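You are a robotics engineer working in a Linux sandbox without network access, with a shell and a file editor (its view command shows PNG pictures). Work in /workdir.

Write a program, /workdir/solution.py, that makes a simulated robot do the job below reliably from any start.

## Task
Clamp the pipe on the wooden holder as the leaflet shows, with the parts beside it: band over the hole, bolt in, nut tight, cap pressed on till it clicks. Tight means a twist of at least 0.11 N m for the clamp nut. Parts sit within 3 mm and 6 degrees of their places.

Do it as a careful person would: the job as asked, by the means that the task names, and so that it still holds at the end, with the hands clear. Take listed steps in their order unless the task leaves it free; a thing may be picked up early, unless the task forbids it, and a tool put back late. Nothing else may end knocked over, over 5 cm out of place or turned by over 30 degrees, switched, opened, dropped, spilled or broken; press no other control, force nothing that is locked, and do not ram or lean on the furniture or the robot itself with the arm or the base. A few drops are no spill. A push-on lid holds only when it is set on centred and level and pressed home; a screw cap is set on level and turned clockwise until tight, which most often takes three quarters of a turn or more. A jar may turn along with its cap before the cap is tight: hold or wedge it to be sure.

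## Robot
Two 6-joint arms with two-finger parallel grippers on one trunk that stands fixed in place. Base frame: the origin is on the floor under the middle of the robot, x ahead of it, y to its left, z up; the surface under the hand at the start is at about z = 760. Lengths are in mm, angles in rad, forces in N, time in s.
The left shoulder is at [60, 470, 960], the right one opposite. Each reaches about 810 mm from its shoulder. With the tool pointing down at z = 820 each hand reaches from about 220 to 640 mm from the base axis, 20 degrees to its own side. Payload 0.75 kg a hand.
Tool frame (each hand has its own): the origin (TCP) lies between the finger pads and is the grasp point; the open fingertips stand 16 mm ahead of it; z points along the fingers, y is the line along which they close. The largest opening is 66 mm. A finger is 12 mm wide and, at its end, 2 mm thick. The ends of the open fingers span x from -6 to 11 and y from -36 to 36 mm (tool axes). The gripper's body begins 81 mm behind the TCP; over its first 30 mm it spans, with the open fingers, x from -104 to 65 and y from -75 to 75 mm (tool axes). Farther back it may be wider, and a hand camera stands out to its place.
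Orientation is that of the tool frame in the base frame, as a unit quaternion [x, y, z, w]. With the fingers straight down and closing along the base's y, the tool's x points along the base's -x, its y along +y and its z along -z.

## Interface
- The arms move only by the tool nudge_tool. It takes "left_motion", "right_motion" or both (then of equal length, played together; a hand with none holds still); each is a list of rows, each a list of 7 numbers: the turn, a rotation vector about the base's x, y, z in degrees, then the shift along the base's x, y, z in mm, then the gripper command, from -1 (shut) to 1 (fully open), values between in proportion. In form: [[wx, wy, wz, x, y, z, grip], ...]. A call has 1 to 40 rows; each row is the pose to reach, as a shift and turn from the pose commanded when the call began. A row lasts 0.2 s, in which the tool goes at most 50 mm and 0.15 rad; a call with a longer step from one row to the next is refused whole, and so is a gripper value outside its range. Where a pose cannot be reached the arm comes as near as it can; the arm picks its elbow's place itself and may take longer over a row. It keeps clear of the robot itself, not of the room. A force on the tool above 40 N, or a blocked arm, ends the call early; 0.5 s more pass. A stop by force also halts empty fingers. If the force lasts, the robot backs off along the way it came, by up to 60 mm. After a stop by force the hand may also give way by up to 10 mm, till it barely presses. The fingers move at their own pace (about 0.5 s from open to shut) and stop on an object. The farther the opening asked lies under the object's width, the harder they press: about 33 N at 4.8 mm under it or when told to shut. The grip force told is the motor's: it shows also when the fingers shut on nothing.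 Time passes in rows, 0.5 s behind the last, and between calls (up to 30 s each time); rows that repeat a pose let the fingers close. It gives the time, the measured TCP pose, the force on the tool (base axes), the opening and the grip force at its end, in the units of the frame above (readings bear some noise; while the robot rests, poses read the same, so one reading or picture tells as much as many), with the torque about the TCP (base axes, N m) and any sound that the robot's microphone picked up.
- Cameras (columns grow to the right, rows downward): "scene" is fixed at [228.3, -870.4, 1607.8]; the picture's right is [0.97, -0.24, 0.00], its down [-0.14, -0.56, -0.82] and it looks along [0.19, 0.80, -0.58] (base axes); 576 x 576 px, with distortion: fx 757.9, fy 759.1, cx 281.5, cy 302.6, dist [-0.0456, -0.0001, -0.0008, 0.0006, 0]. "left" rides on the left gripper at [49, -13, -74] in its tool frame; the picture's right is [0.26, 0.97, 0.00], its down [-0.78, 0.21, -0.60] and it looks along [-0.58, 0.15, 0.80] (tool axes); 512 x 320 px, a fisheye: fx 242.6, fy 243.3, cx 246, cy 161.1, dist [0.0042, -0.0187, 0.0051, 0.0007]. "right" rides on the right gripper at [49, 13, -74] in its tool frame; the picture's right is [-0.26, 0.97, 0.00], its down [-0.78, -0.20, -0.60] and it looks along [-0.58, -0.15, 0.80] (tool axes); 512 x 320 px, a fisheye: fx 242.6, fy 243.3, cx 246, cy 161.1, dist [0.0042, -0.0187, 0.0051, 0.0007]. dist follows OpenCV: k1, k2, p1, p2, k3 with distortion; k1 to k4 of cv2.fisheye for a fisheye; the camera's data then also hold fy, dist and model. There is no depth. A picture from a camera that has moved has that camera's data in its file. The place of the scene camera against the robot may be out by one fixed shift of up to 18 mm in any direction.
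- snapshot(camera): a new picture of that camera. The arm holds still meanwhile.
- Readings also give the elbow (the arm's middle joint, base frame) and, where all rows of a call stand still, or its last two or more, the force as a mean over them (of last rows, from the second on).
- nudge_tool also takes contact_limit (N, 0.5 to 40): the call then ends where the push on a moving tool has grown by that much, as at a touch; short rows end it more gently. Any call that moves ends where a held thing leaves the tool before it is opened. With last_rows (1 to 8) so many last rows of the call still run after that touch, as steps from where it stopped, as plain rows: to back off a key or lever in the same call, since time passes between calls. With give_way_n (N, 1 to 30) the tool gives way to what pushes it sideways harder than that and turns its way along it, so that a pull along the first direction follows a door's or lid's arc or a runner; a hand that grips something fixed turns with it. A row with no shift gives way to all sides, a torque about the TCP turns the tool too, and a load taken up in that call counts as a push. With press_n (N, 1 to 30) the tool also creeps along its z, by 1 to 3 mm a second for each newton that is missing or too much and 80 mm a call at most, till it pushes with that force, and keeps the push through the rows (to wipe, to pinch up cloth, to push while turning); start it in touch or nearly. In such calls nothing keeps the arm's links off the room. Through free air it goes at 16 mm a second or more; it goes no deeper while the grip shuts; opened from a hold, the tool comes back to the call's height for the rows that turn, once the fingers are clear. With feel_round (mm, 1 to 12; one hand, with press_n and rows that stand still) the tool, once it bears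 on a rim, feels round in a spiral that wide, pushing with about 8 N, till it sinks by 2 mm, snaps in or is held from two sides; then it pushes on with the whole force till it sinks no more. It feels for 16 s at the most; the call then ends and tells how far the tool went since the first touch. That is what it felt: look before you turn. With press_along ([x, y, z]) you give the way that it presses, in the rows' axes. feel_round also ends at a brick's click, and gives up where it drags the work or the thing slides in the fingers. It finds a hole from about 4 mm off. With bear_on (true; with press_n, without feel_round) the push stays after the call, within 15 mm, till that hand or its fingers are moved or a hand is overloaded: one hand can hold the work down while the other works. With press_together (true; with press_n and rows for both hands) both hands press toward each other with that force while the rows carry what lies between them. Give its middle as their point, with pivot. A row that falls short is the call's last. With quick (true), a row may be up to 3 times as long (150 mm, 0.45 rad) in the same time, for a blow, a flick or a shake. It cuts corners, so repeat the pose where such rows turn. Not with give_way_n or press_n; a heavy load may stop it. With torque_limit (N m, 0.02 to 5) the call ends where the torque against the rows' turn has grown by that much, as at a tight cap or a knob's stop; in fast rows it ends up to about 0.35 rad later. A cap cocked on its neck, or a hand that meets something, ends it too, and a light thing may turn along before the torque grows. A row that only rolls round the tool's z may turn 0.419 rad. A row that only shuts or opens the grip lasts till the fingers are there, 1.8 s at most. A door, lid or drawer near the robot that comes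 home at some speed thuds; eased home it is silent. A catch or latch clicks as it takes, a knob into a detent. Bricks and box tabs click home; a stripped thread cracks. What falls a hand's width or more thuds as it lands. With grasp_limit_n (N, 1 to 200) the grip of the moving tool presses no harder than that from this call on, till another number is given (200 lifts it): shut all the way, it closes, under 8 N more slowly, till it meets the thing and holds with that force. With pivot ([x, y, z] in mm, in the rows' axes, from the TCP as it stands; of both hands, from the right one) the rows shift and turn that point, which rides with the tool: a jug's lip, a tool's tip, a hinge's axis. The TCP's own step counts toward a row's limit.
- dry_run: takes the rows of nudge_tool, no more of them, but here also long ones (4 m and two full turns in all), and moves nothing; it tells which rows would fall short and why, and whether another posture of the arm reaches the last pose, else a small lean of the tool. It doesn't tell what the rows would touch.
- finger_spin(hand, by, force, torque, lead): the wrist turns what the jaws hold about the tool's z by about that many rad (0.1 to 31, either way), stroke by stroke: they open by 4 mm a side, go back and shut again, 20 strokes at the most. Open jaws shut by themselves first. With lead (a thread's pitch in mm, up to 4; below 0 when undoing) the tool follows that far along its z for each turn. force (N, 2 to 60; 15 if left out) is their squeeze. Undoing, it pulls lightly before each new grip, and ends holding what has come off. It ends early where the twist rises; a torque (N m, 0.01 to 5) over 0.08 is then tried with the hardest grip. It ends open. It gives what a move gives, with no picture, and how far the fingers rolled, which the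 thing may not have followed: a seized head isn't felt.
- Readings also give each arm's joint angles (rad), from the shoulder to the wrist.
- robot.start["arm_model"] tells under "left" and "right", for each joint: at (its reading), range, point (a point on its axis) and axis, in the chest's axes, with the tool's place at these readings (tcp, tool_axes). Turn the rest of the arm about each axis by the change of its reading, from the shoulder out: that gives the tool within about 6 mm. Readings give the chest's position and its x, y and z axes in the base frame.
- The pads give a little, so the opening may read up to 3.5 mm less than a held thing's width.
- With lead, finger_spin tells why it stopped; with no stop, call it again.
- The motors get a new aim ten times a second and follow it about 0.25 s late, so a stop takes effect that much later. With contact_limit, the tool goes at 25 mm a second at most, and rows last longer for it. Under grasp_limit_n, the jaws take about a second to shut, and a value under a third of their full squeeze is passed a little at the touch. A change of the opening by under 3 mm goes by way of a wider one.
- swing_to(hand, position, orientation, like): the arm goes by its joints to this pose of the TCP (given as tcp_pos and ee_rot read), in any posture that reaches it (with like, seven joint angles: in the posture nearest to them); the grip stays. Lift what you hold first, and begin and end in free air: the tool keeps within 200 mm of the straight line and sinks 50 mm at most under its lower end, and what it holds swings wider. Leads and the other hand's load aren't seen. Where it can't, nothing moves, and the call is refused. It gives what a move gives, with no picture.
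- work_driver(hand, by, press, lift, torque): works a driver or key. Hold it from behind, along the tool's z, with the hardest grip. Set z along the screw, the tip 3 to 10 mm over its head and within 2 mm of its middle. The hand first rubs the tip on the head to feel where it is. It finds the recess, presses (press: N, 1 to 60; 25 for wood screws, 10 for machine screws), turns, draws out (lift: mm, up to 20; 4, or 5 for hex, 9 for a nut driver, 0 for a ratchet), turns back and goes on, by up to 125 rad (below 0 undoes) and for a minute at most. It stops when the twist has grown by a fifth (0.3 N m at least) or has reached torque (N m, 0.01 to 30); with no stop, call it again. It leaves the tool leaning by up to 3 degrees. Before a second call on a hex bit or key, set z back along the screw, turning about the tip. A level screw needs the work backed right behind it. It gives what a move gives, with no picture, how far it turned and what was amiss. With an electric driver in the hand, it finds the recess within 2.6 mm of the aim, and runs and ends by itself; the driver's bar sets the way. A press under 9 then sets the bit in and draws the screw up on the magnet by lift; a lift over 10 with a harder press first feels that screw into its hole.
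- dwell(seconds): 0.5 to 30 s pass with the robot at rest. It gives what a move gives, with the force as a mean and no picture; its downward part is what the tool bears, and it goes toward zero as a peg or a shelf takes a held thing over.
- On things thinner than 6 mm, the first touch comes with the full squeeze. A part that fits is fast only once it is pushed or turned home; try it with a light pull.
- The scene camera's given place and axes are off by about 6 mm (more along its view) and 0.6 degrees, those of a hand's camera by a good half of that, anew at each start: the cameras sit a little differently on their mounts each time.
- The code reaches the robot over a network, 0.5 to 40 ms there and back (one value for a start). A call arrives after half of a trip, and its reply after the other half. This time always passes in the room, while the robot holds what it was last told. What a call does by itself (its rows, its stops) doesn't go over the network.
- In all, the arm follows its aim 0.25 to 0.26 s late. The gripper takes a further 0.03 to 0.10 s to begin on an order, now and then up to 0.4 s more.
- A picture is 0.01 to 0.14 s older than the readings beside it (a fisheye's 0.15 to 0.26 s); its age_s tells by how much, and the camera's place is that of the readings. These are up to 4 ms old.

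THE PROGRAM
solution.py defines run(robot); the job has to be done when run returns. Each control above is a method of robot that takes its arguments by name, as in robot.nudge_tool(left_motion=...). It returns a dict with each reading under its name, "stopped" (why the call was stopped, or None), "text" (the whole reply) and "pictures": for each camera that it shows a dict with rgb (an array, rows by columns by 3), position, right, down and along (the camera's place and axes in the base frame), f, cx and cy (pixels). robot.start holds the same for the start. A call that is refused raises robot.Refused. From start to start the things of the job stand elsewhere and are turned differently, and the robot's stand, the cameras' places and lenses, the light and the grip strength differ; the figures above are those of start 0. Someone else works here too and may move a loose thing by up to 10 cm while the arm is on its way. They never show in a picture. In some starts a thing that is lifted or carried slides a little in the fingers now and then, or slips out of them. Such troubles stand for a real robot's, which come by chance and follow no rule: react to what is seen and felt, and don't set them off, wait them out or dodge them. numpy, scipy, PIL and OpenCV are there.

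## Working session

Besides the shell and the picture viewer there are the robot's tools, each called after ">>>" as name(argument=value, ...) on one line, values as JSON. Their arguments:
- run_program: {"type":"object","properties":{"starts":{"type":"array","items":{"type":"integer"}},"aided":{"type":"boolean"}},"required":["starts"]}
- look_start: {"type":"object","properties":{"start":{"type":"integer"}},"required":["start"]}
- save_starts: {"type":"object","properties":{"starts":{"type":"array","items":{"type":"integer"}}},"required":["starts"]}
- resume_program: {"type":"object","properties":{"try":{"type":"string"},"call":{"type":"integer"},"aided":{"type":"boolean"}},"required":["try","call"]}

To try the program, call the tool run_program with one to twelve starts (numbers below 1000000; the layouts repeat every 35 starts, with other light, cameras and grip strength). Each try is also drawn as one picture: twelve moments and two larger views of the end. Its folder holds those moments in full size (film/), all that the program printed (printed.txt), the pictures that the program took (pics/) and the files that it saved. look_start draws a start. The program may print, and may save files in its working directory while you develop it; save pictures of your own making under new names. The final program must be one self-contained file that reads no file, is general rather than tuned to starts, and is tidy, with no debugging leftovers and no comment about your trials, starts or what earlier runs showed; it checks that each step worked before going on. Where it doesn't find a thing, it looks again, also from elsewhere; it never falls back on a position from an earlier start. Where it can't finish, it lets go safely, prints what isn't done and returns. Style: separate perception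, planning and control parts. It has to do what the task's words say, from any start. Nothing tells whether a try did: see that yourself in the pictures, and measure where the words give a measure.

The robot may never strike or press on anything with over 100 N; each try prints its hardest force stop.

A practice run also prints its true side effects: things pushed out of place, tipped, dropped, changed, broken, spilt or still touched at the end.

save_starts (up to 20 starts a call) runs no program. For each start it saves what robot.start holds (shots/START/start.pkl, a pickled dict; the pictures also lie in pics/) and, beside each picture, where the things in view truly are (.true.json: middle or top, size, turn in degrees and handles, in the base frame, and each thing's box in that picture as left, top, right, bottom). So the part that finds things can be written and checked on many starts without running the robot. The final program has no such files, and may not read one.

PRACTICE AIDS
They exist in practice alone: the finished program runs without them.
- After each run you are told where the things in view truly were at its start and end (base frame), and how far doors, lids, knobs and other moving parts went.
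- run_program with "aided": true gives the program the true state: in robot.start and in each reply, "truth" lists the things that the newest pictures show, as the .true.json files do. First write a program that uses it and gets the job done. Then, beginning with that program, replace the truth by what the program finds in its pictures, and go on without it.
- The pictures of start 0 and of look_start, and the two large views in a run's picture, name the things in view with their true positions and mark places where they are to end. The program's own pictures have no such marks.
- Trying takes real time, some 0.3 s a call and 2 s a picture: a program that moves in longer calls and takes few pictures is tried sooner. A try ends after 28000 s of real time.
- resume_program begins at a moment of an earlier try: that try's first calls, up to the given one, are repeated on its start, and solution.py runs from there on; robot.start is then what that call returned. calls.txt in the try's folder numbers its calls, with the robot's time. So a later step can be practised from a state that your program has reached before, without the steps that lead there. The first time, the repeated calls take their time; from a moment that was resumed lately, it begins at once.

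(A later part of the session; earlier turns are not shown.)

```bash
cd /workdir && cat src/c_*.py src/d_*.py src/e_*.py
```

```text
# ======================================================================================
# Perception: the shapes of the fingers and of the things of the job
# ======================================================================================

TIP_Z = 16.3   # the fingertips' end, in the tool frame


def finger_edges(gap):
    """The outline of both fingers as the hand's camera sees it, in the tool frame."""
    strokes = []
    for s in (-1, 1):
        def at(x, out, z):
            return x, s * (gap / 2 + out), z
        strokes += [Stroke([at(7.2, 0, TIP_Z), at(-0.2, 0, TIP_Z)], s * -Z, DARK, 1.0),
                    Stroke([at(-1.16, 0, TIP_Z), at(-24.5, 6.3, -50)], s * -X, DARK, 2.5),
                    Stroke([at(8.16, 2.75, TIP_Z), at(15.65, 17.84, -20)], s * X, DARK, 2.0)]
    return strokes


def finger_pieces(gap):
    """The corners of the convex pieces of both fingers, in the tool frame."""
    blade = [(8.2, 0, TIP_Z), (8.2, 2.8, TIP_Z), (-1.2, 0, TIP_Z), (-1.2, 2.8, TIP_Z),
             (-28, 7.2, -60), (20, 6, -40), (19.8, 26.2, -40), (-10, 30, -60)]
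    knuckle = [(12 + 13 * np.cos(a), out, -52 + 13 * np.sin(a))
               for a in np.arange(8) * np.pi / 4 for out in (6, 36)]
    root = [(x, out, z) for x, z in ((-27, -58), (18, -58), (18, -80), (-27, -80))
            for out in (7, 45)]
    return [np.add(corners, (0, gap / 2, 0)) * (1, side, 1)
            for side in (-1, 1) for corners in (blade, knuckle, root)]


def hand_solids(gap):
    """A hand as it stands in the other camera's way."""
    body = [((-32, 66), (-34, 34), (-115, -66)), ((-32, 32), (-75, 75), (-115, -78)),
            ((-104, 38), (-38, 38), (-235, -81))]
    return [Hull(corners) for corners in finger_pieces(gap)] + [box(*b, weight=0) for b in body]


def mask_fingers(picture, mount, gap):
    """Marks the pixels that the fingers cover as unusable."""
    covered = np.zeros_like(picture.usable)
    for corners in finger_pieces(gap):
        points = np.vstack([(s * corners[:, None] + (1 - s) * corners).reshape(-1, 3)
                            for s in (0.25, 0.5)])
        pixels = picture.project(apply(inverse(mount), points))
        cv2.fillConvexPoly(covered, cv2.convexHull(np.round(pixels).astype(np.int32)), 1)
    disc = cv2.getStructuringElement(cv2.MORPH_ELLIPSE, (7, 7))
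    picture.usable[cv2.dilate(covered, disc) > 0] = 0


# The holder's frame lies on the table under the hole: y runs along the pipe toward its fixed
# end, x away from the robot. The band's frame is the same, but lies on the pipe's axis.
TABLE_Z = 760.0
PIPE_Z, PIPE_END, BLOCK_Z = 50.0, -79.2, 37.0
ALONG_Y = spin(X, -np.pi / 2)
ON_PIPE = pose((0, 0, PIPE_Z))


def circle(x, y, z, radius, n=8):
    a = np.linspace(0, 2 * np.pi, n + 1)
    return np.c_[x + radius * np.cos(a), y + radius * np.sin(a), z + 0 * a]


def mark_on_pipe(radius, n):
    points = circle(0, 0, 0, radius, n)
    points[:, 2] = PIPE_Z + np.sqrt(13.75 ** 2 - points[:, 0] ** 2)
    return points


HOLDER = [
    Cylinder(13.6, PIPE_END, 70, ON_PIPE @ ALONG_Y, PALE, rims=(True, False)),
    Cylinder(13.6, 88, 120, ON_PIPE @ ALONG_Y, PALE, rims=(False, False)),
    Cylinder(13.6, 70, 150, ON_PIPE @ ALONG_Y, weight=0),
    box((-59.9, -20.8), (-28.1, 28.1), (17.5, BLOCK_Z), kind=PALE, step=3),
    box((-62.1, 35.4), (-110.3, 150), (0, 17.5), step=7, weight=0.7),
    box((-28, 28), (70.2, 86.8), (17.5, 36.4), weight=0.7),
    box((-28, 28), (120.2, 136.8), (17.5, 36.4), weight=0.7),
    Stroke(mark_on_pipe(6.65, 16), Z, PLAIN, 3),
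    Stroke(mark_on_pipe(1.75, 8), Z, DARK, 2),
    *(Stroke(circle(x, y, 18.2, 3.4), Z, PALE, 3) for x in (-53.2, 26.9) for y in (-101.4, 142)),
]


LUG_TIP, LUG_HALF, LUG_TOP, SLOT_END = -47.3, 14.6, 7.0, -27.8
BAND_Z, DROOP = 49.3, -5.4   # how the loose band hangs: its height, and its lugs' fall in degrees


def forked_lug(z0, z1, weight):
    style = dict(kind=PALE, step=2.5, weight=weight)
    prong = [(LUG_TIP, -LUG_HALF), (SLOT_END, -LUG_HALF), (SLOT_END, -5.2), (-43.2, -5.2),
             (LUG_TIP, -7.0)]
    return [Prism(prong, z0, z1, skip=(1,), **style),
            Prism([(x, -y) for x, y in prong[::-1]], z0, z1, skip=(2,), **style),
            box((SLOT_END, -14.5), (-LUG_HALF, LUG_HALF), (z0, z1), skip=(1, 3), **style),
            box((SLOT_END, -27), (-5.2, 5.2), (z0, z1), skip=(0, 1, 2), **style)]


BAND = [Cylinder(15.4, -38, 38, ALONG_Y, PALE, 3), *forked_lug(4.9, LUG_TOP, 1.0),
        *forked_lug(-LUG_TOP, -4.9, 0.7)]


def hexagon(across):
    a = np.arange(6) * np.pi / 3
    return across / np.sqrt(3) * np.c_[np.cos(a), np.sin(a)]


# The small parts stand on the origins of their frames.
CAP_R, CAP_H, NUT_H, BOLT_H = 16.5, 27.0, 8.3, 30.0
CAP = [Cylinder(CAP_R, 0, CAP_H - 2.3, None, PALE, 3), Stroke(circle(0, 0, 0, 13.5, 24), Z, DARK, 3)]
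NUT = [Prism(hexagon(14.3), 0, NUT_H, None, PALE, 2), Stroke(circle(0, 0, NUT_H, 4.8, 16), Z, DARK)]
BOLT = [Cylinder(10, 2.5, 5, None, PALE, 2.5, sides=False),
        box((-4.8, 4.8), (-4.8, 4.8), (5, 10), weight=0),
        Cylinder(4.7, 10, BOLT_H - 1, None, PALE, 2, rims=(False, False)),
        Stroke(circle(0, 0, BOLT_H, 3.8, 16), Z, PALE, 1.5)]
SOCKET = [Cylinder(9.5, 0, 63, None, PLAIN, 4, 0.6, rims=(True, False)),
          Stroke(circle(0, 0, 64, 9.3, 20), Z, PALE, 2.5)]

PAGE = pose((-72, 0, 2)) @ spin(Y, 30 * DEG) @ pose(rot=np.array([-Y, Z, -X]).T)
LEAFLET = [Stroke(apply(PAGE, [(x, y, 0) for x, y in corners]), PAGE[:3, 2], kind, 12, weight)
           for corners, kind, weight in (
               ([(-151, 0), (151, 0), (151, 212), (-151, 212), (-151, 0)], PALE, 1.0),
               ([(-140, 88), (140, 88)], PLAIN, 0.5))]
LEAFLET.append(Hull([(x, y, z) for x, z in ((-70, 0), (76, 0), (35, 184)) for y in (-150, 150)]))

BOLT_X, BOLT_Z = SLOT_END - 6, BLOCK_Z + 1   # where the bolt stands when it is home in the slots
NUT_SEAT = PIPE_Z + LUG_TOP
THREAD_START = BOLT_Z + BOLT_H - 1.2         # the nut's height when it has just caught the thread
CAP_DEPTH = 18.6                             # how far the cap goes over the pipe
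MOUTHS = {'band': pose(38 * Y), 'cap': spin(X, -np.pi / 2)}   # each with its y out of the part


def on_pipe(name, depth, rise=0.0, nose=0.0):
    """A part with its mouth so far over the pipe's end, raised, and tipped down."""
    return pose((0, PIPE_END + depth, PIPE_Z + rise)) @ spin(X, -nose * DEG) @ inverse(MOUTHS[name])


def depth_on_pipe(name, place):
    return (place @ MOUTHS[name])[1, 3] - PIPE_END


def is_on_pipe(name, place, depth):
    """Whether a part is in line with the pipe, and so far over its end."""
    mouth = place @ MOUTHS[name]
    return depth_on_pipe(name, place) > depth and np.hypot(mouth[0, 3], mouth[2, 3] - PIPE_Z) < 6 \
        and mouth[1, 1] > np.cos(16 * DEG)


SHAPES = {'holder': HOLDER, 'leaflet': LEAFLET, 'band': BAND, 'bolt': BOLT, 'nut': NUT, 'cap': CAP,
          'socket': SOCKET}
LOOSE = ('band', 'cap', 'socket', 'bolt', 'nut')

# The ways in which each part rests on the table, the usual one first, each with the number of
# directions that it takes to try them all.
RESTS = {
    'band': [(pose((0, 0, 15.3)) @ spin(Y, -11 * DEG), 12)],
    'bolt': [(np.eye(4), 1), (pose((-12, 0, 10.6)) @ spin(Y, 101.4 * DEG), 12)],
    'nut': [(np.eye(4), 1)],
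    'cap': [(np.eye(4), 1), (pose((-CAP_H / 2, 0, CAP_R)) @ spin(Y, np.pi / 2), 12),
            (pose(CAP_H * Z) @ spin(Y, np.pi), 1)],
    'socket': [(np.eye(4), 1)],
}


def resting_poses(name, x, y, ways=slice(None)):
    return [pose((x, y, TABLE_Z)) @ spin(Z, 2 * np.pi * k / count) @ rest
            for rest, count in RESTS[name][ways] for k in range(count)]


def sliding(at, shift, degrees):
    """The covariance of a thing that rests on a level surface, in its own axes."""
    return carried(pose(rot=at[:3, :3].T), spread((shift, shift, 0.2), np.array([0.25, 0.25, degrees])))

# ======================================================================================
# Geometry of the arms
# ======================================================================================

SIDES = ('left', 'right')
SHOULDERS = {'left': np.array([60.0, 470, 960]), 'right': np.array([60.0, -470, 960])}
UPPER_ARM, FOREARM, HAND = np.array([59.55, 0, 300]), 300.0, 199.7
STRAIGHTEST = 0.42   # the elbow is never told to go straighter
JOINT_LOW = np.array([-2.9, -1.7, 0.53, -2.2, 0.15, -2.95])
JOINT_HIGH = np.array([2.9, 1.195, 2.75, 2.2, 2.1, 2.95])
DOWN = np.diag([-1.0, 1.0, -1.0])


def other_side(side):
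    return SIDES[1 - SIDES.index(side)]


def joints_of(side, reply):
    """The six joint angles of a reply, signed alike for both arms."""
    q = np.array(reply[side + '_joint angles'], float)[[0, 1, 3, 4, 5, 6]]
    return q * (-1, 1, 1, -1, 1, -1) if side == 'left' else q


def chain(side, q):
    """The tool's pose, the joints' places, and each joint's motion as (shift, turn) columns."""
    at, rot, places, axes = SHOULDERS[side], np.eye(3), [], []
    for angle, axis, link in zip(q, (Z, Y, Y, Z, Y, Z),
                                 (0 * Z, UPPER_ARM, FOREARM * Z, 0 * Z, 0 * Z, HAND * Z)):
        places.append(at)
        axes.append(rot @ axis)
        rot = rot @ turn(axis * angle)
        at = at + rot @ link
    return pose(at, rot), np.array(places), np.hstack([np.cross(places, axes), axes]).T


def forward(side, q):
    return chain(side, q)[0]


def solve(side, tools):
    """Joint angles for one tool pose or a stack of them; beyond reach, the nearest."""
    tools = np.asarray(tools)
    rot = tools[..., :3, :3]
    x, y, z = np.moveaxis(tools[..., :3, 3] - HAND * rot[..., 2] - SHOULDERS[side], -1, 0)
    waist, out = np.arctan2(y, x), np.hypot(x, y)
    upper, skewed = np.linalg.norm(UPPER_ARM), np.arctan2(UPPER_ARM[0], UPPER_ARM[2])
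    bend = np.arccos(np.clip((out ** 2 + z ** 2 - upper ** 2 - FOREARM ** 2)
                             / (2 * upper * FOREARM), -1, np.cos(STRAIGHTEST - skewed)))
    lean = np.arctan2(out, z) - np.arctan2(FOREARM * np.sin(bend), upper + FOREARM * np.cos(bend))
    c, s, cw, sw = np.cos(lean + bend), np.sin(lean + bend), np.cos(waist), np.sin(waist)
    forearm = np.array([[cw * c, sw * c, -s], [-sw, cw, 0 * c], [cw * s, sw * s, c]])
    m = np.moveaxis(forearm, (0, 1), (-2, -1)) @ rot
    return np.stack([waist, lean - skewed, bend + skewed, np.arctan2(m[..., 1, 2], m[..., 0, 2]),
                     np.arccos(np.clip(m[..., 2, 2], -1, 1)),
                     np.arctan2(m[..., 2, 1], -m[..., 2, 0])], -1)


def heading_of(tool):
    """How far a downward hand is turned from DOWN, counterclockwise."""
    return np.arctan2(-tool[0, 1], tool[1, 1])


def joint_room(q):
    """How far the nearest joint is from the end of its useful range; below 0 out of reach."""
    return np.minimum(q - JOINT_LOW, JOINT_HIGH - q).min(-1)

# ======================================================================================
# Perception: one Kalman filter for the arms' hidden errors and the places of the things
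# ======================================================================================

JOINT_OFFSETS = np.diag([20, 22, 25, 45, 30, 60.0]) ** 2 * 1e-6
WOBBLE = spread(0.9, 0.3)   # what joint offsets leave unexplained; it changes with the posture
MOUNT_ERROR = spread(2.8, 0.35)
FIT_ERROR = spread(0.15, 0.15)


class Belief:
    """A tree of frames: each tool hangs on its arm, and cameras and things on any frame."""

    def __init__(self):
        self.slots, self.parents, self.values, self.joints = {}, {}, {}, {}
        self.cov, self.known = np.zeros((0, 0)), set()
        self.mounted = set()   # the parts that are on the holder, in place or not

    def add_arm(self, side, q, mount):
        self.joints[side] = q
        self.put(side + ' arm', None, np.zeros(6), JOINT_OFFSETS)
        self.put(side, side + ' arm', np.eye(4), WOBBLE)
        self.put(side + ' camera', side, mount, MOUNT_ERROR)

    def put(self, name, parent, value, cov):
        """Sets a frame anew, forgetting all that was known of it."""
        if name not in self.slots:
            self.slots[name] = slice(len(self.cov), len(self.cov) + 6)
            self.cov = np.pad(self.cov, (0, 6))
        slot = self.slots[name]
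        self.known.add(name)
        self.parents[name], self.values[name] = parent, value
        self.cov[slot], self.cov[:, slot] = 0, 0
        self.cov[slot, slot] = cov

    def loosen(self, name, cov):
        self.cov[self.slots[name], self.slots[name]] += cov

    def drop(self, name):
        """The thing is gone from its place, which is kept only as a hint where to search."""
        self.known.discard(name)
        self.mounted.discard(name)

    def reframe(self, name, change):
        """Moves a thing's own frame within the thing."""
        rate, slot = np.eye(len(self.cov)), self.slots[name]
        rate[slot, slot] = adjoint(inverse(change))
        self.cov = rate @ self.cov @ rate.T
        self.values[name] = self.values[name] @ change

    def moved(self, side, q):
        way = np.linalg.norm(q - self.joints[side])
        self.joints[side] = q
        kept, slot = np.exp(-way / 1.2 - min(way, 0.02)), self.slots[side]
        self.values[side] = twist_pose(kept * twist_of(self.values[side]))
        self.cov[slot] *= kept
        self.cov[:, slot] *= kept
        self.loosen(side, (1 - kept ** 2) * WOBBLE)

    def _trace(self, name):
        """A frame's pose in the base frame, and how it moves with the filter's state."""
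        if name is None:
            return np.eye(4), np.zeros((6, len(self.cov)))
        at, rate = self._trace(self.parents[name])
        if name.endswith(' arm'):
            side = name.split()[0]
            at, _, rate[:, self.slots[name]] = chain(side, self.joints[side] + self.values[name])
        else:
            at = at @ self.values[name]
            rate[:, self.slots[name]] = adjoint(at)
        return at, rate

    def _relation(self, frame, name):
        (a, rate_a), (b, rate_b) = self._trace(frame), self._trace(name)
        return inverse(a) @ b, adjoint(inverse(b)) @ (rate_b - rate_a)

    def at(self, name, frame=None):
        return self._relation(frame, name)[0]

    def doubt(self, name, frame=None):
        """The covariance of a thing's pose against a frame, in the thing's own axes."""
        rate = self._relation(frame, name)[1]
        return rate @ self.cov @ rate.T

    def hang(self, name, parent):
        """From now on the thing moves with this parent."""
        at, rate = self._relation(parent, name)
        change = np.eye(len(self.cov))
        change[self.slots[name]] = rate
        self.cov = change @ self.cov @ change.T
        self.parents[name], self.values[name] = parent, at

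    def learn(self, frame, name, at, info, pull=np.zeros(6)):
        """Takes in that the thing was found at this pose in the frame, with this information."""
        before, step = dict(self.values), np.zeros(len(self.cov))
        for _ in range(3):
            expected, rate = self._relation(frame, name)
            shared = self.cov @ rate.T
            gain = shared @ np.linalg.inv(np.eye(6) + info @ (rate @ shared + FIT_ERROR))
            step = gain @ (pull + info @ (twist_of(inverse(expected) @ at) + rate @ step))
            for key, slot in self.slots.items():
                self.values[key] = before[key] + step[slot] if key.endswith(' arm') \
                    else before[key] @ twist_pose(step[slot])
        self.cov -= gain @ info @ shared.T
        self.cov = (self.cov + self.cov.T) / 2

    def joints_for(self, side, tools):
        """The joint readings at which the tool truly stands at these poses."""
        return solve(side, np.asarray(tools) @ inverse(self.values[side])) \
            - self.values[side + ' arm']

    def tool_at(self, side, q):
        return forward(side, q + self.values[side + ' arm']) @ self.values[side]
```

```bash
cd /workdir && cat src/f_*.py src/g_*.py
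```

```text
# ======================================================================================
# Perception: looking at things with the hands' cameras
# ======================================================================================


class Eyes:
    """Takes pictures and brings what they show into the belief."""

    def __init__(self, robot, belief, arms):
        self.robot, self.belief, self.arms = robot, belief, arms
        self.necks = 0.0   # the votes of all pictures on the turn of the standing bolt's neck

    def picture(self, side, data=None):
        """A picture of a hand's camera; open fingers in it show how the camera is mounted."""
        data = data or self.robot.snapshot(camera=side)['pictures'][side]
        picture, camera, gap = Picture(data), side + ' camera', self.arms[side].gap
        picture.side, picture.camera = side, camera
        if gap > 20 and not self.arms[side].holding:
            fit = locate(picture, finger_edges(gap), self.belief.at(side, camera),
                         self.belief.doubt(side, camera) + spread(0.3, 0.1), tries=600, keep=1)
            if fit.support > 0.5:
                self.belief.learn(camera, side, fit.at, 0.3 * fit.info, 0.3 * fit.pull)
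        picture.forget_maps()
        mask_fingers(picture, self.belief.at(camera, side), gap)
        picture.joints = self.belief.joints[side]
        return picture

    def in_the_way(self, picture, name):
        """(pose, solids) of all that may hide a thing, in the camera's frame."""
        belief, hand = self.belief, other_side(picture.side)
        return [(belief.at(other, picture.camera), solids) for other, solids in
                [*SHAPES.items(), (hand, hand_solids(self.arms[hand].gap))]
                if other != name and other in belief.known]

    def fit(self, picture, name, slack=0.0):
        at = self.belief.at(name, picture.camera)
        doubt = 1.5 * self.belief.doubt(name, picture.camera) + FIT_ERROR + slack
        return locate(picture, SHAPES[name], at, doubt, seen_from(at, self.in_the_way(picture, name)),
                      tries=1000, keep=2)

    def see(self, picture, name, least=0.25, slack=0.0):
        """Looks for a thing where it is believed to be; tells how surely it was there, or 0."""
        fit = self.fit(picture, name, slack)
        if fit.support < least or fit.count < 20:
            return 0.0
        self.belief.loosen(name, slack)
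        self.belief.learn(picture.camera, name, fit.at, fit.info, fit.pull)
        if name == 'bolt' and self.belief.parents[name] == 'holder':
            self.read_neck(picture)
        return fit.support

    def see_held(self, pictures, name, in_plain_view=True):
        """Sees how a part sits in the fingers, in which it may have slid or swung."""
        self.belief.loosen(name, spread(0.3, 1.0))
        if not any([self.see(picture, name) for picture in pictures]) and in_plain_view:
            any(self.see(picture, name, 0.35, spread(2.5, 8)) for picture in pictures)
        self.centre_in_fingers(name)

    def centre_in_fingers(self, name):
        """The pads keep a round part's axis midway between them, more exactly than a picture shows."""
        at = self.belief.values[name]
        axis = at[:3, 1 if name == 'band' else 2]
        grip = at[:3, 3] + axis * (axis @ (12 * Z - at[:3, 3]))
        if abs(axis[1]) < 0.15 and abs(grip[1]) < 5:
            centred = pose(grip * (1, 0, 1), turn(np.cross(axis, axis * (1, 0, 1))))
            self.belief.values[name] = centred @ pose(-grip) @ at

    def read_neck(self, picture):
        at = self.belief.at('bolt', 'holder')
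        if at[2, 2] > 0.9:
            self.necks += neck_scores(picture, self.belief.at('holder', picture.camera) @ pose(at[:3, 3]))
            self.belief.reframe('bolt', spin(Z, wrap(NECK_TURNS[self.necks.argmax()] - yaw_of(at), np.pi / 2)))

    def discover(self, picture, name, guesses, cov, least):
        """The pose of a large thing near one of many guesses, or None; all in the base frame."""
        camera = self.belief.at(picture.camera)
        guesses = [at for at in inverse(camera) @ guesses
                   if picture.shows(picture.project(apply(at, BULK[name][:, :3]))).mean() > 0.2]
        fits = best_fits(picture, SHAPES[name], guesses, cov, self.in_the_way(picture, name), 3)
        return camera @ fits[0].at if fits and fits[0].support > least and fits[0].count > 45 else None

    def stand(self, picture, name, at, cov):
        """Takes in a thing that was newly found standing at a pose."""
        self.belief.put(name, None, at, cov)
        self.see(picture, name)

    def find_holder(self, picture):
        guesses = [pose((x, y, TABLE_Z)) for x in range(420, 601, 60) for y in range(-60, 321, 60)]
        at = self.discover(picture, 'holder', guesses, spread((22, 22, 6), (2, 2, 5)), 0.36)
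        if at is not None:
            self.stand(picture, 'holder', upright(at), spread((100, 100, 0.3), (0.01, 0.01, 10)))

    def find_leaflet(self, picture):
        guesses = [self.belief.at('holder') @ pose((x, y, 0)) @ spin(Z, yaw * DEG)
                   for x in (130, 180) for y in range(-80, 161, 60) for yaw in (-16, 0, 16)]
        at = self.discover(picture, 'leaflet', guesses, spread((16, 20, 3), (1, 1, 5)), 0.38)
        if at is not None:
            self.stand(picture, 'leaflet', upright(at), spread((15, 15, 0.3), (0.1, 0.1, 3)))

    def on_table(self, name, at, shift, degrees):
        """A part rests on the table at about this pose."""
        self.belief.put(name, 'holder', self.belief.at(None, 'holder') @ at, sliding(at, shift, degrees))
        if name == 'bolt':
            self.necks = 0.0

    def find_flats(self, picture):
        """Finds how the nut is turned, whatever was thought of that before."""
        at = self.belief.at('nut', picture.camera)
        cov = 1.5 * self.belief.doubt('nut', picture.camera)
        cov[5], cov[:, 5] = 0, 0
        guesses = [at @ spin(Z, angle * DEG) for angle in (-30, -15, 0, 15)]
        fit = best_fits(picture, NUT, guesses, cov + spread(0.3, (0, 0, 6)),
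                        self.in_the_way(picture, 'nut'), 4)[0]
        self.belief.reframe('nut', spin(Z, yaw_of(inverse(at) @ fit.at)))
        self.belief.loosen('nut', spread(0, (0, 0, 4)))

    # ---- parts on the holder, which can move in few ways only ----

    def band_on_pipe(self, y, roll):
        """The band hangs on the pipe, along which it slides and round which it rolls."""
        self.belief.put('band', 'holder', hanging(y, roll), spread((0.15, 1, 0.15), (0.2, 2, 0.3)))

    def bolt_in_slot(self, x):
        """The bolt stands on the block, with its neck in the band's slot."""
        band = self.belief.at('band', 'holder')
        self.belief.put('bolt', 'band', inverse(band) @ pose((np.clip(x, -48, BOLT_X + 0.5), band[1, 3], BOLT_Z)),
                        spread((0.6, 0.4, 0.3), 0.7))

    def nut_on_bolt(self, height, yaw):
        """The nut is on the bolt's thread, at this height and turn."""
        self.belief.put('nut', 'bolt', pose((height - BOLT_Z) * Z) @ spin(Z, yaw),
                        spread((0.3, 0.3, 0.7), (0.5, 0.5, 4)))

    def best_place(self, pictures, name, places, shifts, costs=0.0):
        """Of some places on the holder, each moved by each shift, the one that suits the pictures."""
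        scores = -np.asarray(costs)
        for picture in pictures:
            holder, others = self.belief.at('holder', picture.camera), self.in_the_way(picture, name)
            scores = scores + [scan(picture, SHAPES[name], at, shifts @ holder[:3, :3].T, seen_from(at, others))
                               for at in holder @ np.array(places)]
        place, shift = np.unravel_index(scores.argmax(), scores.shape)
        return pose(shifts[shift]) @ places[place]

    def confirm(self, pictures, name):
        return max(self.see(picture, name, 0.15) for picture in pictures)

    def find_band_on_pipe(self, pictures):
        y = np.clip(self.belief.at('band', 'holder')[1, 3], -90, 10)
        for _ in range(2):
            shifts = np.arange(-45, min(46, 34 - y))
            at = self.best_place(pictures, 'band', [hanging(y, roll) for roll in np.arange(-35, 23, 2.5)],
                                 np.outer(shifts, Y), 0.008 * np.abs(shifts))
            y, before = at[1, 3], y
            if abs(y - before) < 12:
                break
        self.band_on_pipe(y, roll_of(at))
        return self.confirm(pictures, 'band')

    def find_bolt_in_slot(self, pictures):
        """Besides the bolt itself, it counts that its head keeps the band's lugs from drooping."""
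        raised = np.clip(roll_of(self.belief.at('band', 'holder')) - DROOP / 2, -4, 2.5)
        y = self.belief.at('band', 'holder')[1, 3]
        places = [pose((x, y, BOLT_Z)) for x in np.arange(BOLT_X + 0.5, -48, -0.5)]
        self.bolt_in_slot(self.best_place(pictures, 'bolt', places, np.outer((-0.5, 0, 0.5), Y))[0, 3])
        return self.confirm(pictures, 'bolt') + 0.03 * raised

    def find_nut_on_bolt(self, pictures, heights=np.linspace(NUT_SEAT, THREAD_START, 6), cost_of_shift=0.04):
        x, y, _ = self.belief.at('bolt', 'holder')[:3, 3]
        places = [pose((x, y, z)) @ spin(Z, yaw * DEG) for z in heights for yaw in range(0, 60, 10)]
        shifts = np.arange(BOLT_X + 0.5, -46, -0.5) - x
        at = self.best_place(pictures, 'nut', places, np.outer(shifts, X), cost_of_shift * np.abs(shifts))
        self.bolt_in_slot(at[0, 3])
        self.nut_on_bolt(at[2, 3], yaw_of(at))
        return self.confirm(pictures, 'nut')

    def find_cap_on_pipe(self, pictures):
        at = self.best_place(pictures, 'cap', [on_pipe('cap', 12)], np.outer(np.arange(-8, 9, 0.5), Y))
        self.belief.put('cap', 'holder', at, spread((0.4, 0.4, 0.7), 1))
        return self.confirm(pictures, 'cap')

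    def find_mounted(self, pictures, name):
        """Finds a part on the holder; tells how surely it is there."""
        return {'band': self.find_band_on_pipe, 'bolt': self.find_bolt_in_slot,
                'nut': self.find_nut_on_bolt, 'cap': self.find_cap_on_pipe}[name](pictures)


def hanging(y, roll):
    return pose((0, y, BAND_Z)) @ spin(Y, roll * DEG)


def upright(at):
    return pose((*at[:2, 3], TABLE_Z), turn(Z * yaw_of(at)))


def roll_of(band):
    """By how many degrees the band's lugs are raised."""
    return np.arctan2(band[0, 2], band[2, 2]) / DEG


NECK_TURNS = np.arange(-45, 45) * DEG


def neck_scores(picture, at):
    """How well each turn of the square neck suits the lines where its faces meet the bolt's head."""
    eye = inverse(at)[:3, 3]
    step = 0.5 * np.linalg.norm(eye) / picture.focal[0]
    angles = (NECK_TURNS[:, None] + np.arange(4) * np.pi / 2).ravel()
    faces = np.c_[np.cos(angles), np.sin(angles), 0 * angles][:, None, None]
    off, along = np.linspace(-0.8, 0.8, 9), np.linspace(-4.3, 4.3, 15)
    points = 5 * Z + faces * (4.6 + off)[:, None, None] + np.cross(Z, faces) * along[:, None]
    outer, inner = (picture.project(apply(at, points + s * faces)) for s in (step, -step))
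    change = (picture.sample(picture.features, outer) - picture.sample(picture.features, inner)) \
        * (1, 2, 1) * (picture.shows(outer) & picture.shows(inner))[..., None]
    lines = (np.linalg.norm(change.mean(2), axis=-1) * (1 - 0.3 * off ** 2)).max(1).reshape(-1, 4)
    facing = np.maximum(faces @ unit(eye * (1, 1, 0)), 0).reshape(-1, 4)
    return (lines * facing).sum(1) / facing.sum(1)

# ======================================================================================
# Perception: searching the table
# ======================================================================================

PALE_TOPS = {'band': (13, 26), 'cap': (16, 26), 'socket': (9.5, 64), 'bolt': (10, 5),
             'nut': (7.7, 8)}   # the radius and height of what stands out from the wood


class Survey:
    """Pictures of the table, laid onto one grid in which pale things stand out from the wood."""

    CELL = 2.0

    def __init__(self, belief, middle, reach):
        self.belief, self.pictures = belief, []
        self.corner = np.subtract(middle[:2], reach)
        count = np.int32(np.multiply(reach, (2, 2)) / self.CELL)
        self.cells = self.corner + self.CELL * np.moveaxis(np.indices(count), 0, -1)

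    def add(self, *pictures):
        """Adds pictures, and places all of them by what is now known of the arms."""
        self.pictures += pictures
        for picture in self.pictures:
            picture.forget_maps()
            picture.at = self.belief.tool_at(picture.side, picture.joints) \
                @ self.belief.at(picture.camera, picture.side)

    def open_places(self):
        """Points of the table where a loose part may lie."""
        points = self.cells[6::12, 6::12].reshape(-1, 2)
        points = np.c_[points, np.full(len(points), TABLE_Z + 10)]
        x, y, _ = apply(self.belief.at(None, 'holder'), points).T
        taken = (x > -62) & (x < 60) & (y > -110) & (y < 150)
        if 'leaflet' in self.belief.known:
            x, y, _ = apply(self.belief.at(None, 'leaflet'), points).T
            taken |= (x > -85) & (y > -150)
        return points[~taken]

    def views_of(self, points):
        return sum((self.shown(picture, points, 340)[0] for picture in self.pictures), np.zeros(len(points)))

    @staticmethod
    def shown(picture, points, within=400):
        """Which of these points the picture shows near and steep enough, and at which pixels."""
        local = apply(inverse(picture.at), points)
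        pixels, far = picture.project(local), np.linalg.norm(local, axis=-1)
        steep = picture.at[2, 3] - points[..., 2] > 0.5 * far
        return picture.shows(pixels) & (far < within) & steep, pixels

    def layer(self, picture, height):
        """The picture's greyness on the grid at a height, and where it is shown."""
        points = np.dstack([self.cells, np.full(self.cells.shape[:2], TABLE_Z + height)])
        shown, pixels = self.shown(picture, points)
        return picture.sample(picture.grey, pixels), shown

    def standing_out(self, name):
        """How much each cell looks like the part's middle, over all pictures."""
        radius, height = np.divide(PALE_TOPS[name], (self.CELL, 1))
        size = 2 * int(0.8 * radius) + 1
        disc = cv2.getStructuringElement(cv2.MORPH_ELLIPSE, (size, size))
        ring = np.round(circle(0, 0, 0, 1.25 * radius + 2)[:8, :2]).astype(int)
        total, views = 0.0, 0.7
        for picture in self.pictures:
            grey, shown = self.layer(picture, height)
            shown = cv2.erode(np.uint8(shown), disc)
            soft = cv2.blur(grey, (3, 3))
            around = np.sort([np.roll(soft, step, (0, 1)) for step in ring], 0)
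            inside = np.minimum(cv2.filter2D(grey, -1, disc / disc.sum()), 0.09)
            gain = inside - around[3 if name == 'band' else 5]
            gain = cv2.dilate(np.maximum(gain, 0), np.ones((3, 3), np.uint8))
            total, views = total + shown * gain / (gain + 0.06), views + shown
        return cv2.GaussianBlur(total / views, (0, 0), 1.0)

    def candidates(self, name, shunned, count):
        """The likeliest places of a part, away from other things and from shunned places."""
        belief, score = self.belief, self.standing_out(name)
        taken = [np.c_[apply(belief.at(other), bulk[:, :3])[:, :2], bulk[:, 3]]
                 for other, bulk in BULK.items() if other != name and other in belief.known]
        places = []
        for x, y, radius in np.vstack(taken + [(*p, 4) for p in shunned]):
            self._blank(score, (x, y), radius + 0.5 * PALE_TOPS[name][0])
        while len(places) < count and score.max() > max(0.15, 0.55 * places[0][0] if places else 0):
            cell = np.unravel_index(score.argmax(), score.shape)
            places.append((score[cell], self.cells[cell]))
            self._blank(score, self.cells[cell], 2.2 * PALE_TOPS[name][0])
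        return places

    def _blank(self, score, place, radius):
        row, col = np.round((place - self.corner) / self.CELL)
        cv2.circle(score, (int(col), int(row)), int(radius / self.CELL), 0, -1)

    def find(self, name, shunned=(), ways=slice(None), count=3):
        """(worth, pose) of the place and pose that suit the pictures best."""
        belief, best = self.belief, (0.0, None)
        things = [(belief.at(other), SHAPES[other]) for other in SHAPES
                  if other != name and other in belief.known]
        for score, place in self.candidates(name, shunned, count):
            top = np.r_[place, TABLE_Z + PALE_TOPS[name][1]]
            rim = np.vstack([top, circle(*top, 35 if name == 'band' else 16)])
            pictures = sorted((p for p in self.pictures if self.shown(p, top)[0]),
                              key=lambda p: np.linalg.norm(p.at[:3, 3] - top)
                              / self.shown(p, rim)[0].mean() ** 2)[:3]
            if not pictures:
                continue
            first, fits = pictures[0], []
            back = inverse(first.at)
            for way in range(len(RESTS[name]))[ways]:
                guesses = resting_poses(name, *place, slice(way, way + 1))
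                cov = sliding(guesses[0], 14 if name == 'band' else 3.5, 13)
                fits += best_fits(first, SHAPES[name], back @ guesses, cov,
                                  [(back @ at, solids) for at, solids in things])[:len(guesses)]
            for fit in fits:
                at = first.at @ fit.at
                others = [(inverse(at) @ there, solids) for there, solids in things]
                seen = [fit] + [locate(p, SHAPES[name], inverse(p.at) @ at, sliding(at, 2.5, 5), others,
                                       tries=500, keep=1) for p in pictures[1:]]
                support = (sum(f.support * f.count for f in seen) + 0.2 * 30) \
                    / (sum(f.count for f in seen) + 30)
                best = max(best, (support + 0.4 * score, at), key=lambda b: b[0])
            for picture in pictures:
                picture.forget_maps()
        return best

    def bare_wood(self):
        """A function that tells how far places are from anything not seen to be bare wood."""
        wood, views = 0.0, 0.01
        for picture in self.pictures:
            grey, shown = self.layer(picture, 0)
            if shown.any():
                wood = wood + shown * (grey < np.percentile(grey[shown], 30) + 0.1)
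                views = views + shown
        clear = cv2.medianBlur(np.uint8(wood / views > 0.45), 7)
        room = cv2.distanceTransform(np.pad(clear, 1), cv2.DIST_L2, 3)[1:-1, 1:-1] * self.CELL
        corner, last = self.corner, np.subtract(room.shape, 1)
        return lambda places: room[tuple(np.clip((places - corner) / Survey.CELL, 0, last).astype(int).T)]
```

```bash
cd /workdir && cat src/h_*.py src/i_*.py
```

```text
# ======================================================================================
# Planning: what is in the way, routes, and places to look from
# ======================================================================================

def balls(radius, *spans):
    """Balls (x, y, z, radius) on a grid; each span is a value or (first, last, count)."""
    grid = np.meshgrid(*(np.linspace(*s) if np.ndim(s) else s for s in spans))
    return np.c_[np.reshape(grid, (3, -1)).T, np.full(grid[0].size, radius)]


BULK = {
    'holder': np.vstack([balls(14, 0, (-66, 150, 16), PIPE_Z),
                         balls(9, (-52, -29, 3), (-20, 20, 4), BLOCK_Z - 9),
                         balls(9, (-54, 27, 6), (-102, 142, 16), 9),
                         balls(11, (-20, 20, 3), (78, 128, 2), 28)]),
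    'leaflet': np.vstack([balls(22, x, (-134, 134, 10), z) for x, z in (
        (-52, 8), (-37, 33), (-23, 58), (-8, 83), (6, 108), (21, 134), (38, 168), (-10, 8), (25, 8),
        (58, 8), (50, 60), (45, 115))]),
    'band': np.vstack([balls(16, 0, (-26, 26, 5), 0), balls(8, (-41, -20, 3), (-8, 8, 3), 0)]),
    'bolt': np.vstack([balls(10, 0, 0, 1), balls(5.5, 0, 0, (12, 25, 3))]),
    'nut': balls(8.3, 0, 0, 1.5),
    'cap': balls(17.5, 0, 0, (4, 12, 2)),
    'socket': balls(10.5, 0, 0, (5, 56, 6)),
}
HAND_BULK = np.vstack([balls(32, 0, (-30, 30, 2), -10), balls(58, (-60, 25, 3), 0, -105),
                       balls(52, 0, (-40, 40, 2), -85), balls(58, 0, 0, -160)])


def hand_boxes(side, gap):
    """The hand as boxes in the tool frame: their middles and half sizes."""
    g, c = gap / 2, -13 if side == 'left' else 13
    spans = [((-32, 32), (-75, 75), (-115, -78)), ((-104, -30), (-32, 32), (-140, -81)),
             ((30, 66), (c - 19, c + 19), (-115, -66)), ((-38, 38), (-38, 38), (-235, -110))]
    for x, (inner, outer), z in (
            ((-4, 10), (0, 6), (7, TIP_Z)), ((-7.5, 12), (0, 11), (-3, 7)), ((-14, 16), (0, 18), (-20, -3)),
            ((-21, 21), (2, 26), (-38, -20)), ((-26, 21), (4, 16), (-54, -38)),
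            ((-11, 25), (16, 37), (-54, -38)), ((-28, 26), (5, 44), (-80, -54))):
        spans += [(x, (g + inner, g + outer), z), (x, (-g - outer, -g - inner), z)]
    spans = np.array(spans, float)
    return spans.mean(2), (spans[..., 1] - spans[..., 0]) / 2


def easy_bearing(side, target):
    """The direction, in degrees, in which an arm looks at a point with least strain."""
    return 0.7 * np.arctan2(*(target - SHOULDERS[side])[1::-1]) / DEG


class Planner:
    """Answers where an arm can go, from the belief."""

    def __init__(self, belief, arms):
        self.belief, self.arms = belief, arms
        self.booked = {side: [] for side in SIDES}   # postures that an arm is about to take

    def obstacles(self, side, ignore=()):
        belief, other = self.belief, other_side(side)
        found = [np.c_[apply(belief.at(name), bulk[:, :3]), bulk[:, 3]]
                 for name, bulk in BULK.items()
                 if name in belief.known and name not in ignore and belief.parents[name] != side]
        for q in [] if 'arm' in ignore else [belief.joints[other], *self.booked[other]]:
            tool, places, _ = chain(other, q)
            limbs = np.vstack([along_line(a, b, 50)[0] for a, b in zip(places[1:3], places[2:4])])
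            found += [np.c_[apply(tool, HAND_BULK[:, :3]), HAND_BULK[:, 3]],
                      np.c_[limbs, np.full(len(limbs), 65)]]
        return np.vstack(found)

    def height(self, side, tools, gap):
        """How far the hand is over the table; the fingertips are allowed close to it."""
        middles, halves = hand_boxes(side, gap)
        up = tools[..., 2, :3]
        heights = tools[..., 2, 3:] + up @ middles.T - np.abs(up) @ halves.T - TABLE_Z
        return np.where(middles[:, 2] < -20, heights, 3.5 * heights + 9).min(-1)

    def room(self, side, tools, gap=None, ignore=()):
        """The least distance of the hand from the table and all things, for each pose."""
        tools, gap = np.reshape(tools, (-1, 4, 4)), self.arms[side].gap if gap is None else gap
        middles, halves = hand_boxes(side, gap)
        least = self.height(side, tools, gap)
        things = self.obstacles(side, ignore)
        for i, tool in enumerate(tools):
            local = (things[:, :3] - tool[:3, 3]) @ tool[:3, :3]
            near = np.abs(local + (20, 0, 105)).max(1) < 190 + things[:, 3]
            if near.any():
                outside = np.maximum(np.abs(local[near, None] - middles) - halves, 0)
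                least[i] = min(least[i], (np.sqrt((outside ** 2).sum(2)).min(1) - things[near, 3]).min())
        return least

    def load_room(self, side, tools):
        """The same for what the hand holds."""
        name = self.arms[side].holding
        if not name:
            return np.full(len(tools), np.inf)
        bulk, things = BULK[name], self.obstacles(side)
        local = apply(self.belief.at(name, side), bulk[:, :3])
        least = []
        for tool in tools:
            points = apply(tool, local)
            apart = np.linalg.norm(points[:, None] - things[:, :3], axis=2) - things[:, 3]
            least.append((np.minimum(apart.min(1), points[:, 2] - TABLE_Z) - bulk[:, 3]).min())
        return np.array(least)

    def _sweep(self, side, a, b):
        way = np.linalg.norm(forward(side, a)[:3, 3] - forward(side, b)[:3, 3])
        n = int(max(way / 28, np.abs(b - a).sum() / 0.14, np.linalg.norm(b[:3] - a[:3]) / 0.06)) + 1
        return list(np.linspace(a, b, n + 1)[1:])

    def route(self, side, goal, margin=22.0):
        """Joint readings that lead to a pose, over the things where the direct way is tight."""
        belief, start = self.belief, self.belief.joints[side]
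        end = belief.joints_for(side, goal)
        ends = [belief.at(side), goal]
        best = (-np.inf, None)
        for height, back in ((None, 0), (0, 0), (880, 0), (930, 0), (930, 60), (990, 60), (990, 140)):
            stops = [start, end]
            if height is not None:
                over = [pose((-back, 0, max(35, height - t[2, 3]))) @ t for t in ends]
                stops[1:1] = np.clip(belief.joints_for(side, over), JOINT_LOW, JOINT_HIGH)
            path = sum((self._sweep(side, a, b) for a, b in zip(stops, stops[1:])), [])
            tools = np.array(ends + [belief.tool_at(side, q) for q in path])
            room = np.minimum(self.room(side, tools), self.load_room(side, tools))
            wanted = np.min([np.full(len(tools), margin)] + [
                room[i] - 2 + 0.2 * np.linalg.norm(tools[:, :3, 3] - tools[i, :3, 3], axis=1)
                for i in (0, 1)], 0)
            tips = (tools @ (0, 0, TIP_Z, 1))[:, :3]
            floor = np.min([np.full(len(tools), TABLE_Z + 85)] + [
                tips[i, 2] - 12 + 0.6 * np.linalg.norm(tips[:, :2] - tips[i, :2], axis=1) for i in (0, 1)], 0)
            spare = min((room - wanted).min(), 0.3 * (tips[:, 2] - floor).min())
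            if spare >= 0:
                return path
            best = max(best, (spare, path), key=lambda option: option[0])
        return best[1]

    def view(self, side, target, distance, bearing, dip, stiffness=1.0, over=30.0):
        """A pose from which the camera sees a point, as near the wanted way as can be."""
        belief, rng = self.belief, np.random.default_rng(1)
        off = rng.standard_normal((500, 4)) * rng.uniform(0.1, 1, (500, 1)) * (45, 20, 18, 0.6)
        off[:, 3] = np.abs(off[:, 3])
        dips = np.clip(dip + off[:, 1], 10, 88)
        rot = Rotation.from_euler('ZYX', np.c_[bearing + off[:, 0], dips, off[:, 2]], True).as_matrix()
        cameras = np.tile(np.eye(4), (len(off), 1, 1))
        cameras[:, :3, :3] = rot @ np.array([Y, Z, X]).T
        cameras[:, :3, 3] = target - rot[..., 0] * distance * (1 + off[:, 3:])
        tools = cameras @ belief.at(side, side + ' camera')
        cost = ((off / (40 / stiffness, 20 / stiffness, 25, 0.25)) ** 2).sum(1)
        q = belief.joints_for(side, tools)
        cost[(joint_room(q) < 0.02) | (np.abs(q[:, 3]) > 1.7) | (tools[:, 2, 3] < TABLE_Z + over)] = np.inf
        other = other_side(side)
        in_way = hand_solids(self.arms[other].gap)
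        for i in np.argsort(cost)[:np.isfinite(cost).sum()]:
            spot, eye = apply(belief.at(None, other), [target, cameras[i, :3, 3]])
            if self.room(side, tools[i])[0] > 25 \
                    and not any(solid.hides(spot[None], eye, 0)[0] for solid in in_way):
                return tools[i]
        return None

# ======================================================================================
# Planning: how each part is held, and which arm does the work
# ======================================================================================

DETOUR = 3.0       # what setting a part down on the way is held to cost
BOLT_GRIP = 24.5   # the fingertips end this far up the bolt, so that they pass over the upper lug
BOLT_PAD = np.array([2.5, 0, TIP_Z])
NUT_PAD = np.array([2.8, 0, TIP_Z - 2.2])   # the middle of the pads' ends; off it, a twisted nut creeps out


class Grasp:
    """The tool's pose in a part's frame, given by the point of the pads that meets a spot."""

    def __init__(self, spot, rot, pad, width, cost, works=True):
        self.at, self.cost, self.works = pose(spot - rot @ pad, rot), cost, works
        self.width, self.opening = width, width + 14


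def band_grasps():
    for end, lean, roll, flip in itertools.product((-1, 1), (0, 12, 24, 34), (-11, -3, 6), (-1, 1)):
        rot = turn(-Y * roll * DEG) @ turn(-X * end * lean * DEG) @ turn(Z * flip * np.pi / 2) @ DOWN
        yield Grasp(Y * end * 23, rot, (1.5, 0, 10.5), 31.5,
                    ((lean - 20) / 25) ** 2 + ((roll + 8) / 16) ** 2 + 0.5 * (flip != end))
    for lean in (20, 32, 42):
        yield Grasp(X * -23, turn(-Y * lean * DEG) @ DOWN, (2, 0, 11), 29.2, 6, works=False)


def bolt_grasps():
    for yaw, lean in itertools.product((0, 22, 45, 68), (0, 7, 14, 21)):
        rot = turn(Z * yaw * DEG) @ turn(-Y * lean * DEG) @ DOWN
        yield Grasp(Z * BOLT_GRIP, rot, BOLT_PAD, 8.7, (lean / 9) ** 2 + 0.3 * (yaw > 0))
    for lean in (50, 60):
        yield Grasp(Z * 18, turn(-Y * lean * DEG) @ DOWN, (2.5, 0, TIP_Z - 3), 8.7, 5, works=False)


def nut_grasps():
    for lean in (0, 4, 8, 12, 22, 32):
        yield Grasp(Z * 5, turn(-Y * lean * DEG) @ DOWN, (2.5, 0, TIP_Z - 3.2), 14.0,
                    (lean / 5) ** 2 if lean < 20 else 4, works=lean < 20)
    for askew, lean in itertools.product((-20, 20), (0, 12)):
        yield Grasp(Z * 5, turn(Z * askew * DEG) @ turn(-Y * lean * DEG) @ DOWN,
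                    (2.5, 0, TIP_Z - 3.2), 15.0, 5, works=False)


def cap_grasps():
    for lean in (-140, -105, -90, -70, -50, -40, -30, -22, 0, 22, 30, 38, 50, 70, 90, 105):
        yield Grasp(Z * (17 if abs(lean) < 60 else 15), turn(Y * lean * DEG) @ DOWN, (1.5, 0, 8), 33.0,
                    min(((abs(lean) - 25) / 20) ** 2, 2.5), works=abs(lean) < 120)


def turns(count):
    return np.array([spin(Z, 2 * np.pi * k / count) for k in range(count)])


GRASPS = {'band': list(band_grasps()), 'bolt': list(bolt_grasps()), 'nut': list(nut_grasps()),
          'cap': list(cap_grasps())}
ALIKE = {'band': turns(1), 'bolt': turns(4), 'nut': turns(6), 'cap': turns(24)}
ALIKE_AT_WORK = dict(ALIKE, nut=turns(24))
NOSE = 13   # by how many degrees a mouth is tipped down to be hooked over the pipe's end
WORK = {   # where each part goes on the holder, from the start of its way to its place
    'band': [on_pipe('band', -12, 2, NOSE), pose((0, -60, PIPE_Z)), ON_PIPE],
    'bolt': [pose(p) for p in ((-64, -40, 45), (-45, -40, 41), (-40, 28, 42), (BOLT_X, 0, BOLT_Z))],
    'nut': [pose((BOLT_X, 0, z)) for z in (BOLT_Z + BOLT_H + 8, NUT_SEAT)],
    'cap': [on_pipe('cap', -12, 2, NOSE), on_pipe('cap', CAP_DEPTH)],
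}


class Chooser:
    """Chooses arms, grasps, and places on the table where a part can be taken anew."""

    def __init__(self, belief, planner):
        self.belief, self.planner = belief, planner
        self.bare = None   # tells how far places are from anything but bare table

    def strain(self, side, tools):
        """How awkward poses are for an arm: stretched, twisted, or out of reach."""
        q = solve(side, tools)
        waist, shoulder, elbow, twist, wrist, roll = np.moveaxis(q, -1, 0)
        cost = (twist / 1.2) ** 2 + ((roll - 0.5 * waist) / 2.2) ** 2 + sum(
            np.maximum(0, over) ** 2 for over in ((shoulder - 0.95) / 0.1, (1.0 - elbow) / 0.3, (0.6 - wrist) / 0.15))
        beyond = np.maximum(0, -joint_room(q))
        return np.where(beyond > 0.08, np.inf, cost + 150 * beyond)

    def best_turn(self, side, name, grasp, places, alike, ignore):
        """The (cost, turn) of the part that suits the arm best at all of these places."""
        tools = np.asarray(places)[None] @ alike[:, None] @ grasp.at
        costs = self.strain(side, tools).max(1)
        costs[self.planner.height(side, tools, grasp.opening).min(1) < 1.5] = np.inf
        best = (np.inf, None)
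        for i in np.argsort(costs):
            if costs[i] >= best[0]:
                break
            room = self.planner.room(side, tools[i], grasp.opening, (name, 'arm', *ignore)).min()
            if room > -2.5:
                crowding = (max(0, 14 - room) / 7) ** 2 + 3 * max(0, 2 - room)
                best = min(best, (costs[i] + crowding, alike[i]), key=lambda b: b[0])
        return best

    def at_work(self, side, name, grasp):
        if not grasp.works:
            return np.inf, None
        ignore = ('band', 'bolt', 'holder') if name in ('bolt', 'nut') else ()
        return self.best_turn(side, name, grasp, self.belief.at('holder') @ WORK[name],
                              ALIKE_AT_WORK[name], ignore)

    def at_rest(self, side, name, grasp, at):
        return self.best_turn(side, name, grasp, [at, pose(30 * Z) @ at], ALIKE[name], ())

    def free_spots(self, name):
        """Places on bare table with room all round, and what their crowding costs."""
        holder = self.belief.at('holder')[:3, 3]
        spots = holder + [(x, y, 0) for x in range(-180, 121, 30) for y in range(-360, 151, 30)]
        things = self.planner.obstacles('left', (name, 'arm'))
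        things = things[things[:, 2] < TABLE_Z + 70]
        size = np.linalg.norm(BULK[name][:, :2], axis=1).max() + 8
        room = (np.linalg.norm(spots[:, None, :2] - things[:, :2], axis=2) - things[:, 3]).min(1) - size
        free = (room > 20) & (self.bare(spots[:, :2]) > size)
        return spots[free, :2], (np.maximum(0, 60 - room[free]) / 25) ** 2

    def rough_costs(self, side, name, grasp, spots):
        """The strain of a hold for each resting pose on each spot, whatever may be near."""
        tools = np.array(resting_poses(name, 0, 0))[:, None] @ ALIKE[name] @ grasp.at
        costs = np.full((len(tools), len(spots)), np.inf)
        for way, alike in np.argwhere(self.planner.height(side, tools, grasp.opening) > 1.5):
            placed = np.tile(tools[way, alike], (len(spots), 1, 1))
            placed[:, :2, 3] += spots
            costs[way] = np.minimum(costs[way], self.strain(side, placed))
        return costs.T.ravel()

    def as_held(self, side, name, width):
        at = self.belief.at(side, name)
        return Grasp(at[:3, 3], at[:3, :3], np.zeros(3), width, 0)

    def turn_at_work(self, side, name, grasp):
        """How a held part is best turned at its place; None if it sits badly in the fingers."""
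        held = self.as_held(side, name, grasp.width)
        if name == 'bolt' and not -2.2 < apply(held.at, BOLT_PAD)[2] - BOLT_GRIP < 3:
            return None
        turn_of_part = self.at_work(side, name, held)[1]
        off = twist_of(inverse(grasp.at) @ held.at)
        if turn_of_part is None and np.linalg.norm(off[:3]) < 5 and np.linalg.norm(off[3:]) < 10 * DEG:
            return self.at_work(side, name, grasp)[1]
        return turn_of_part

    def turn_as_mounted(self, name):
        """How a part that is on the holder already is turned against its place."""
        rot = WORK[name][-1][:3, :3].T @ self.belief.at(name, 'holder')[:3, :3]
        return max(ALIKE_AT_WORK[name], key=lambda alike: np.sum(alike[:3, :3] * rot))

    def free_place(self, side, name, width):
        """A pose on bare table at which a hand can set down the part that it holds, or None."""
        grasp, (spots, crowding) = self.as_held(side, name, width), self.free_spots(name)
        poses = [at for spot in spots for at in resting_poses(name, *spot)]
        if not poses:
            return None
        unusual = [4 * (way > 0) for way, (_, count) in enumerate(RESTS[name]) for _ in range(count)]
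        costs = self.rough_costs(side, name, grasp, spots) + np.add.outer(crowding, unusual).ravel()
        for i in np.argsort(costs)[:40]:
            cost, alike = self.at_rest(side, name, grasp, poses[i])
            if np.isfinite(cost):
                return poses[i] @ alike
        return None

    def plan(self, name, direct=False):
        """(side, grasp, turn, stop); stop is a pose to set the part down at first, or None."""
        holds = [(side, name, grasp) for side in SIDES for grasp in GRASPS[name]]
        takes = [self.at_rest(*hold, self.belief.at(name)) for hold in holds]
        own = np.array([hold[2].cost for hold in holds])
        first = np.array([cost for cost, _ in takes]) + 0.3 * own
        last = np.array([self.at_work(*hold)[0] for hold in holds]) + 0.7 * own
        best, stop = (first + last).argmin(), None
        total = first[best] + last[best]
        if not direct and not total < first.min() + last.min() + DETOUR:
            total, best, stop = self.detour(holds, first, last, own)
        if np.isfinite(total):
            return holds[best][0], holds[best][2], takes[best][1], stop

    def detour(self, holds, first, last, own):
        """The cheapest chain of holds with up to two stops; its links are checked as needed."""
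        name = holds[0][1]
        spots, crowding = self.free_spots(name)
        poses = [at for spot in spots for at in resting_poses(name, *spot)]
        if not poses:
            return (first + last).min(), (first + last).argmin(), None
        costs = np.array([self.rough_costs(*hold, spots) for hold in holds])
        extra, checked = DETOUR + np.repeat(crowding, len(poses) // len(spots)), {}
        for _ in range(200):
            to_go, chains = last, [[] for _ in holds]
            for _ in range(2):
                taking = costs + (to_go + 0.3 * own)[:, None]
                taker = taking.argmin(0)
                laying = 0.6 * costs + taking.min(0) + extra
                chains = [[(hold, at), (taker[at], at)] + chains[taker[at]]
                          if laying[hold, at] < to_go[hold] else chains[hold]
                          for hold, at in enumerate(laying.argmin(1))]
                to_go = np.minimum(to_go, laying.min(1))
            best = (first + to_go).argmin()
            unchecked = [link for link in chains[best] if link not in checked]
            if not unchecked:
                links = chains[best][:1]
                return first[best] + to_go[best], best, next((poses[k[1]] @ checked[k] for k in links), None)
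            for hold, at in unchecked:
                costs[hold, at], checked[hold, at] = self.at_rest(*holds[hold], poses[at])
        return (first + last).min(), (first + last).argmin(), None
```

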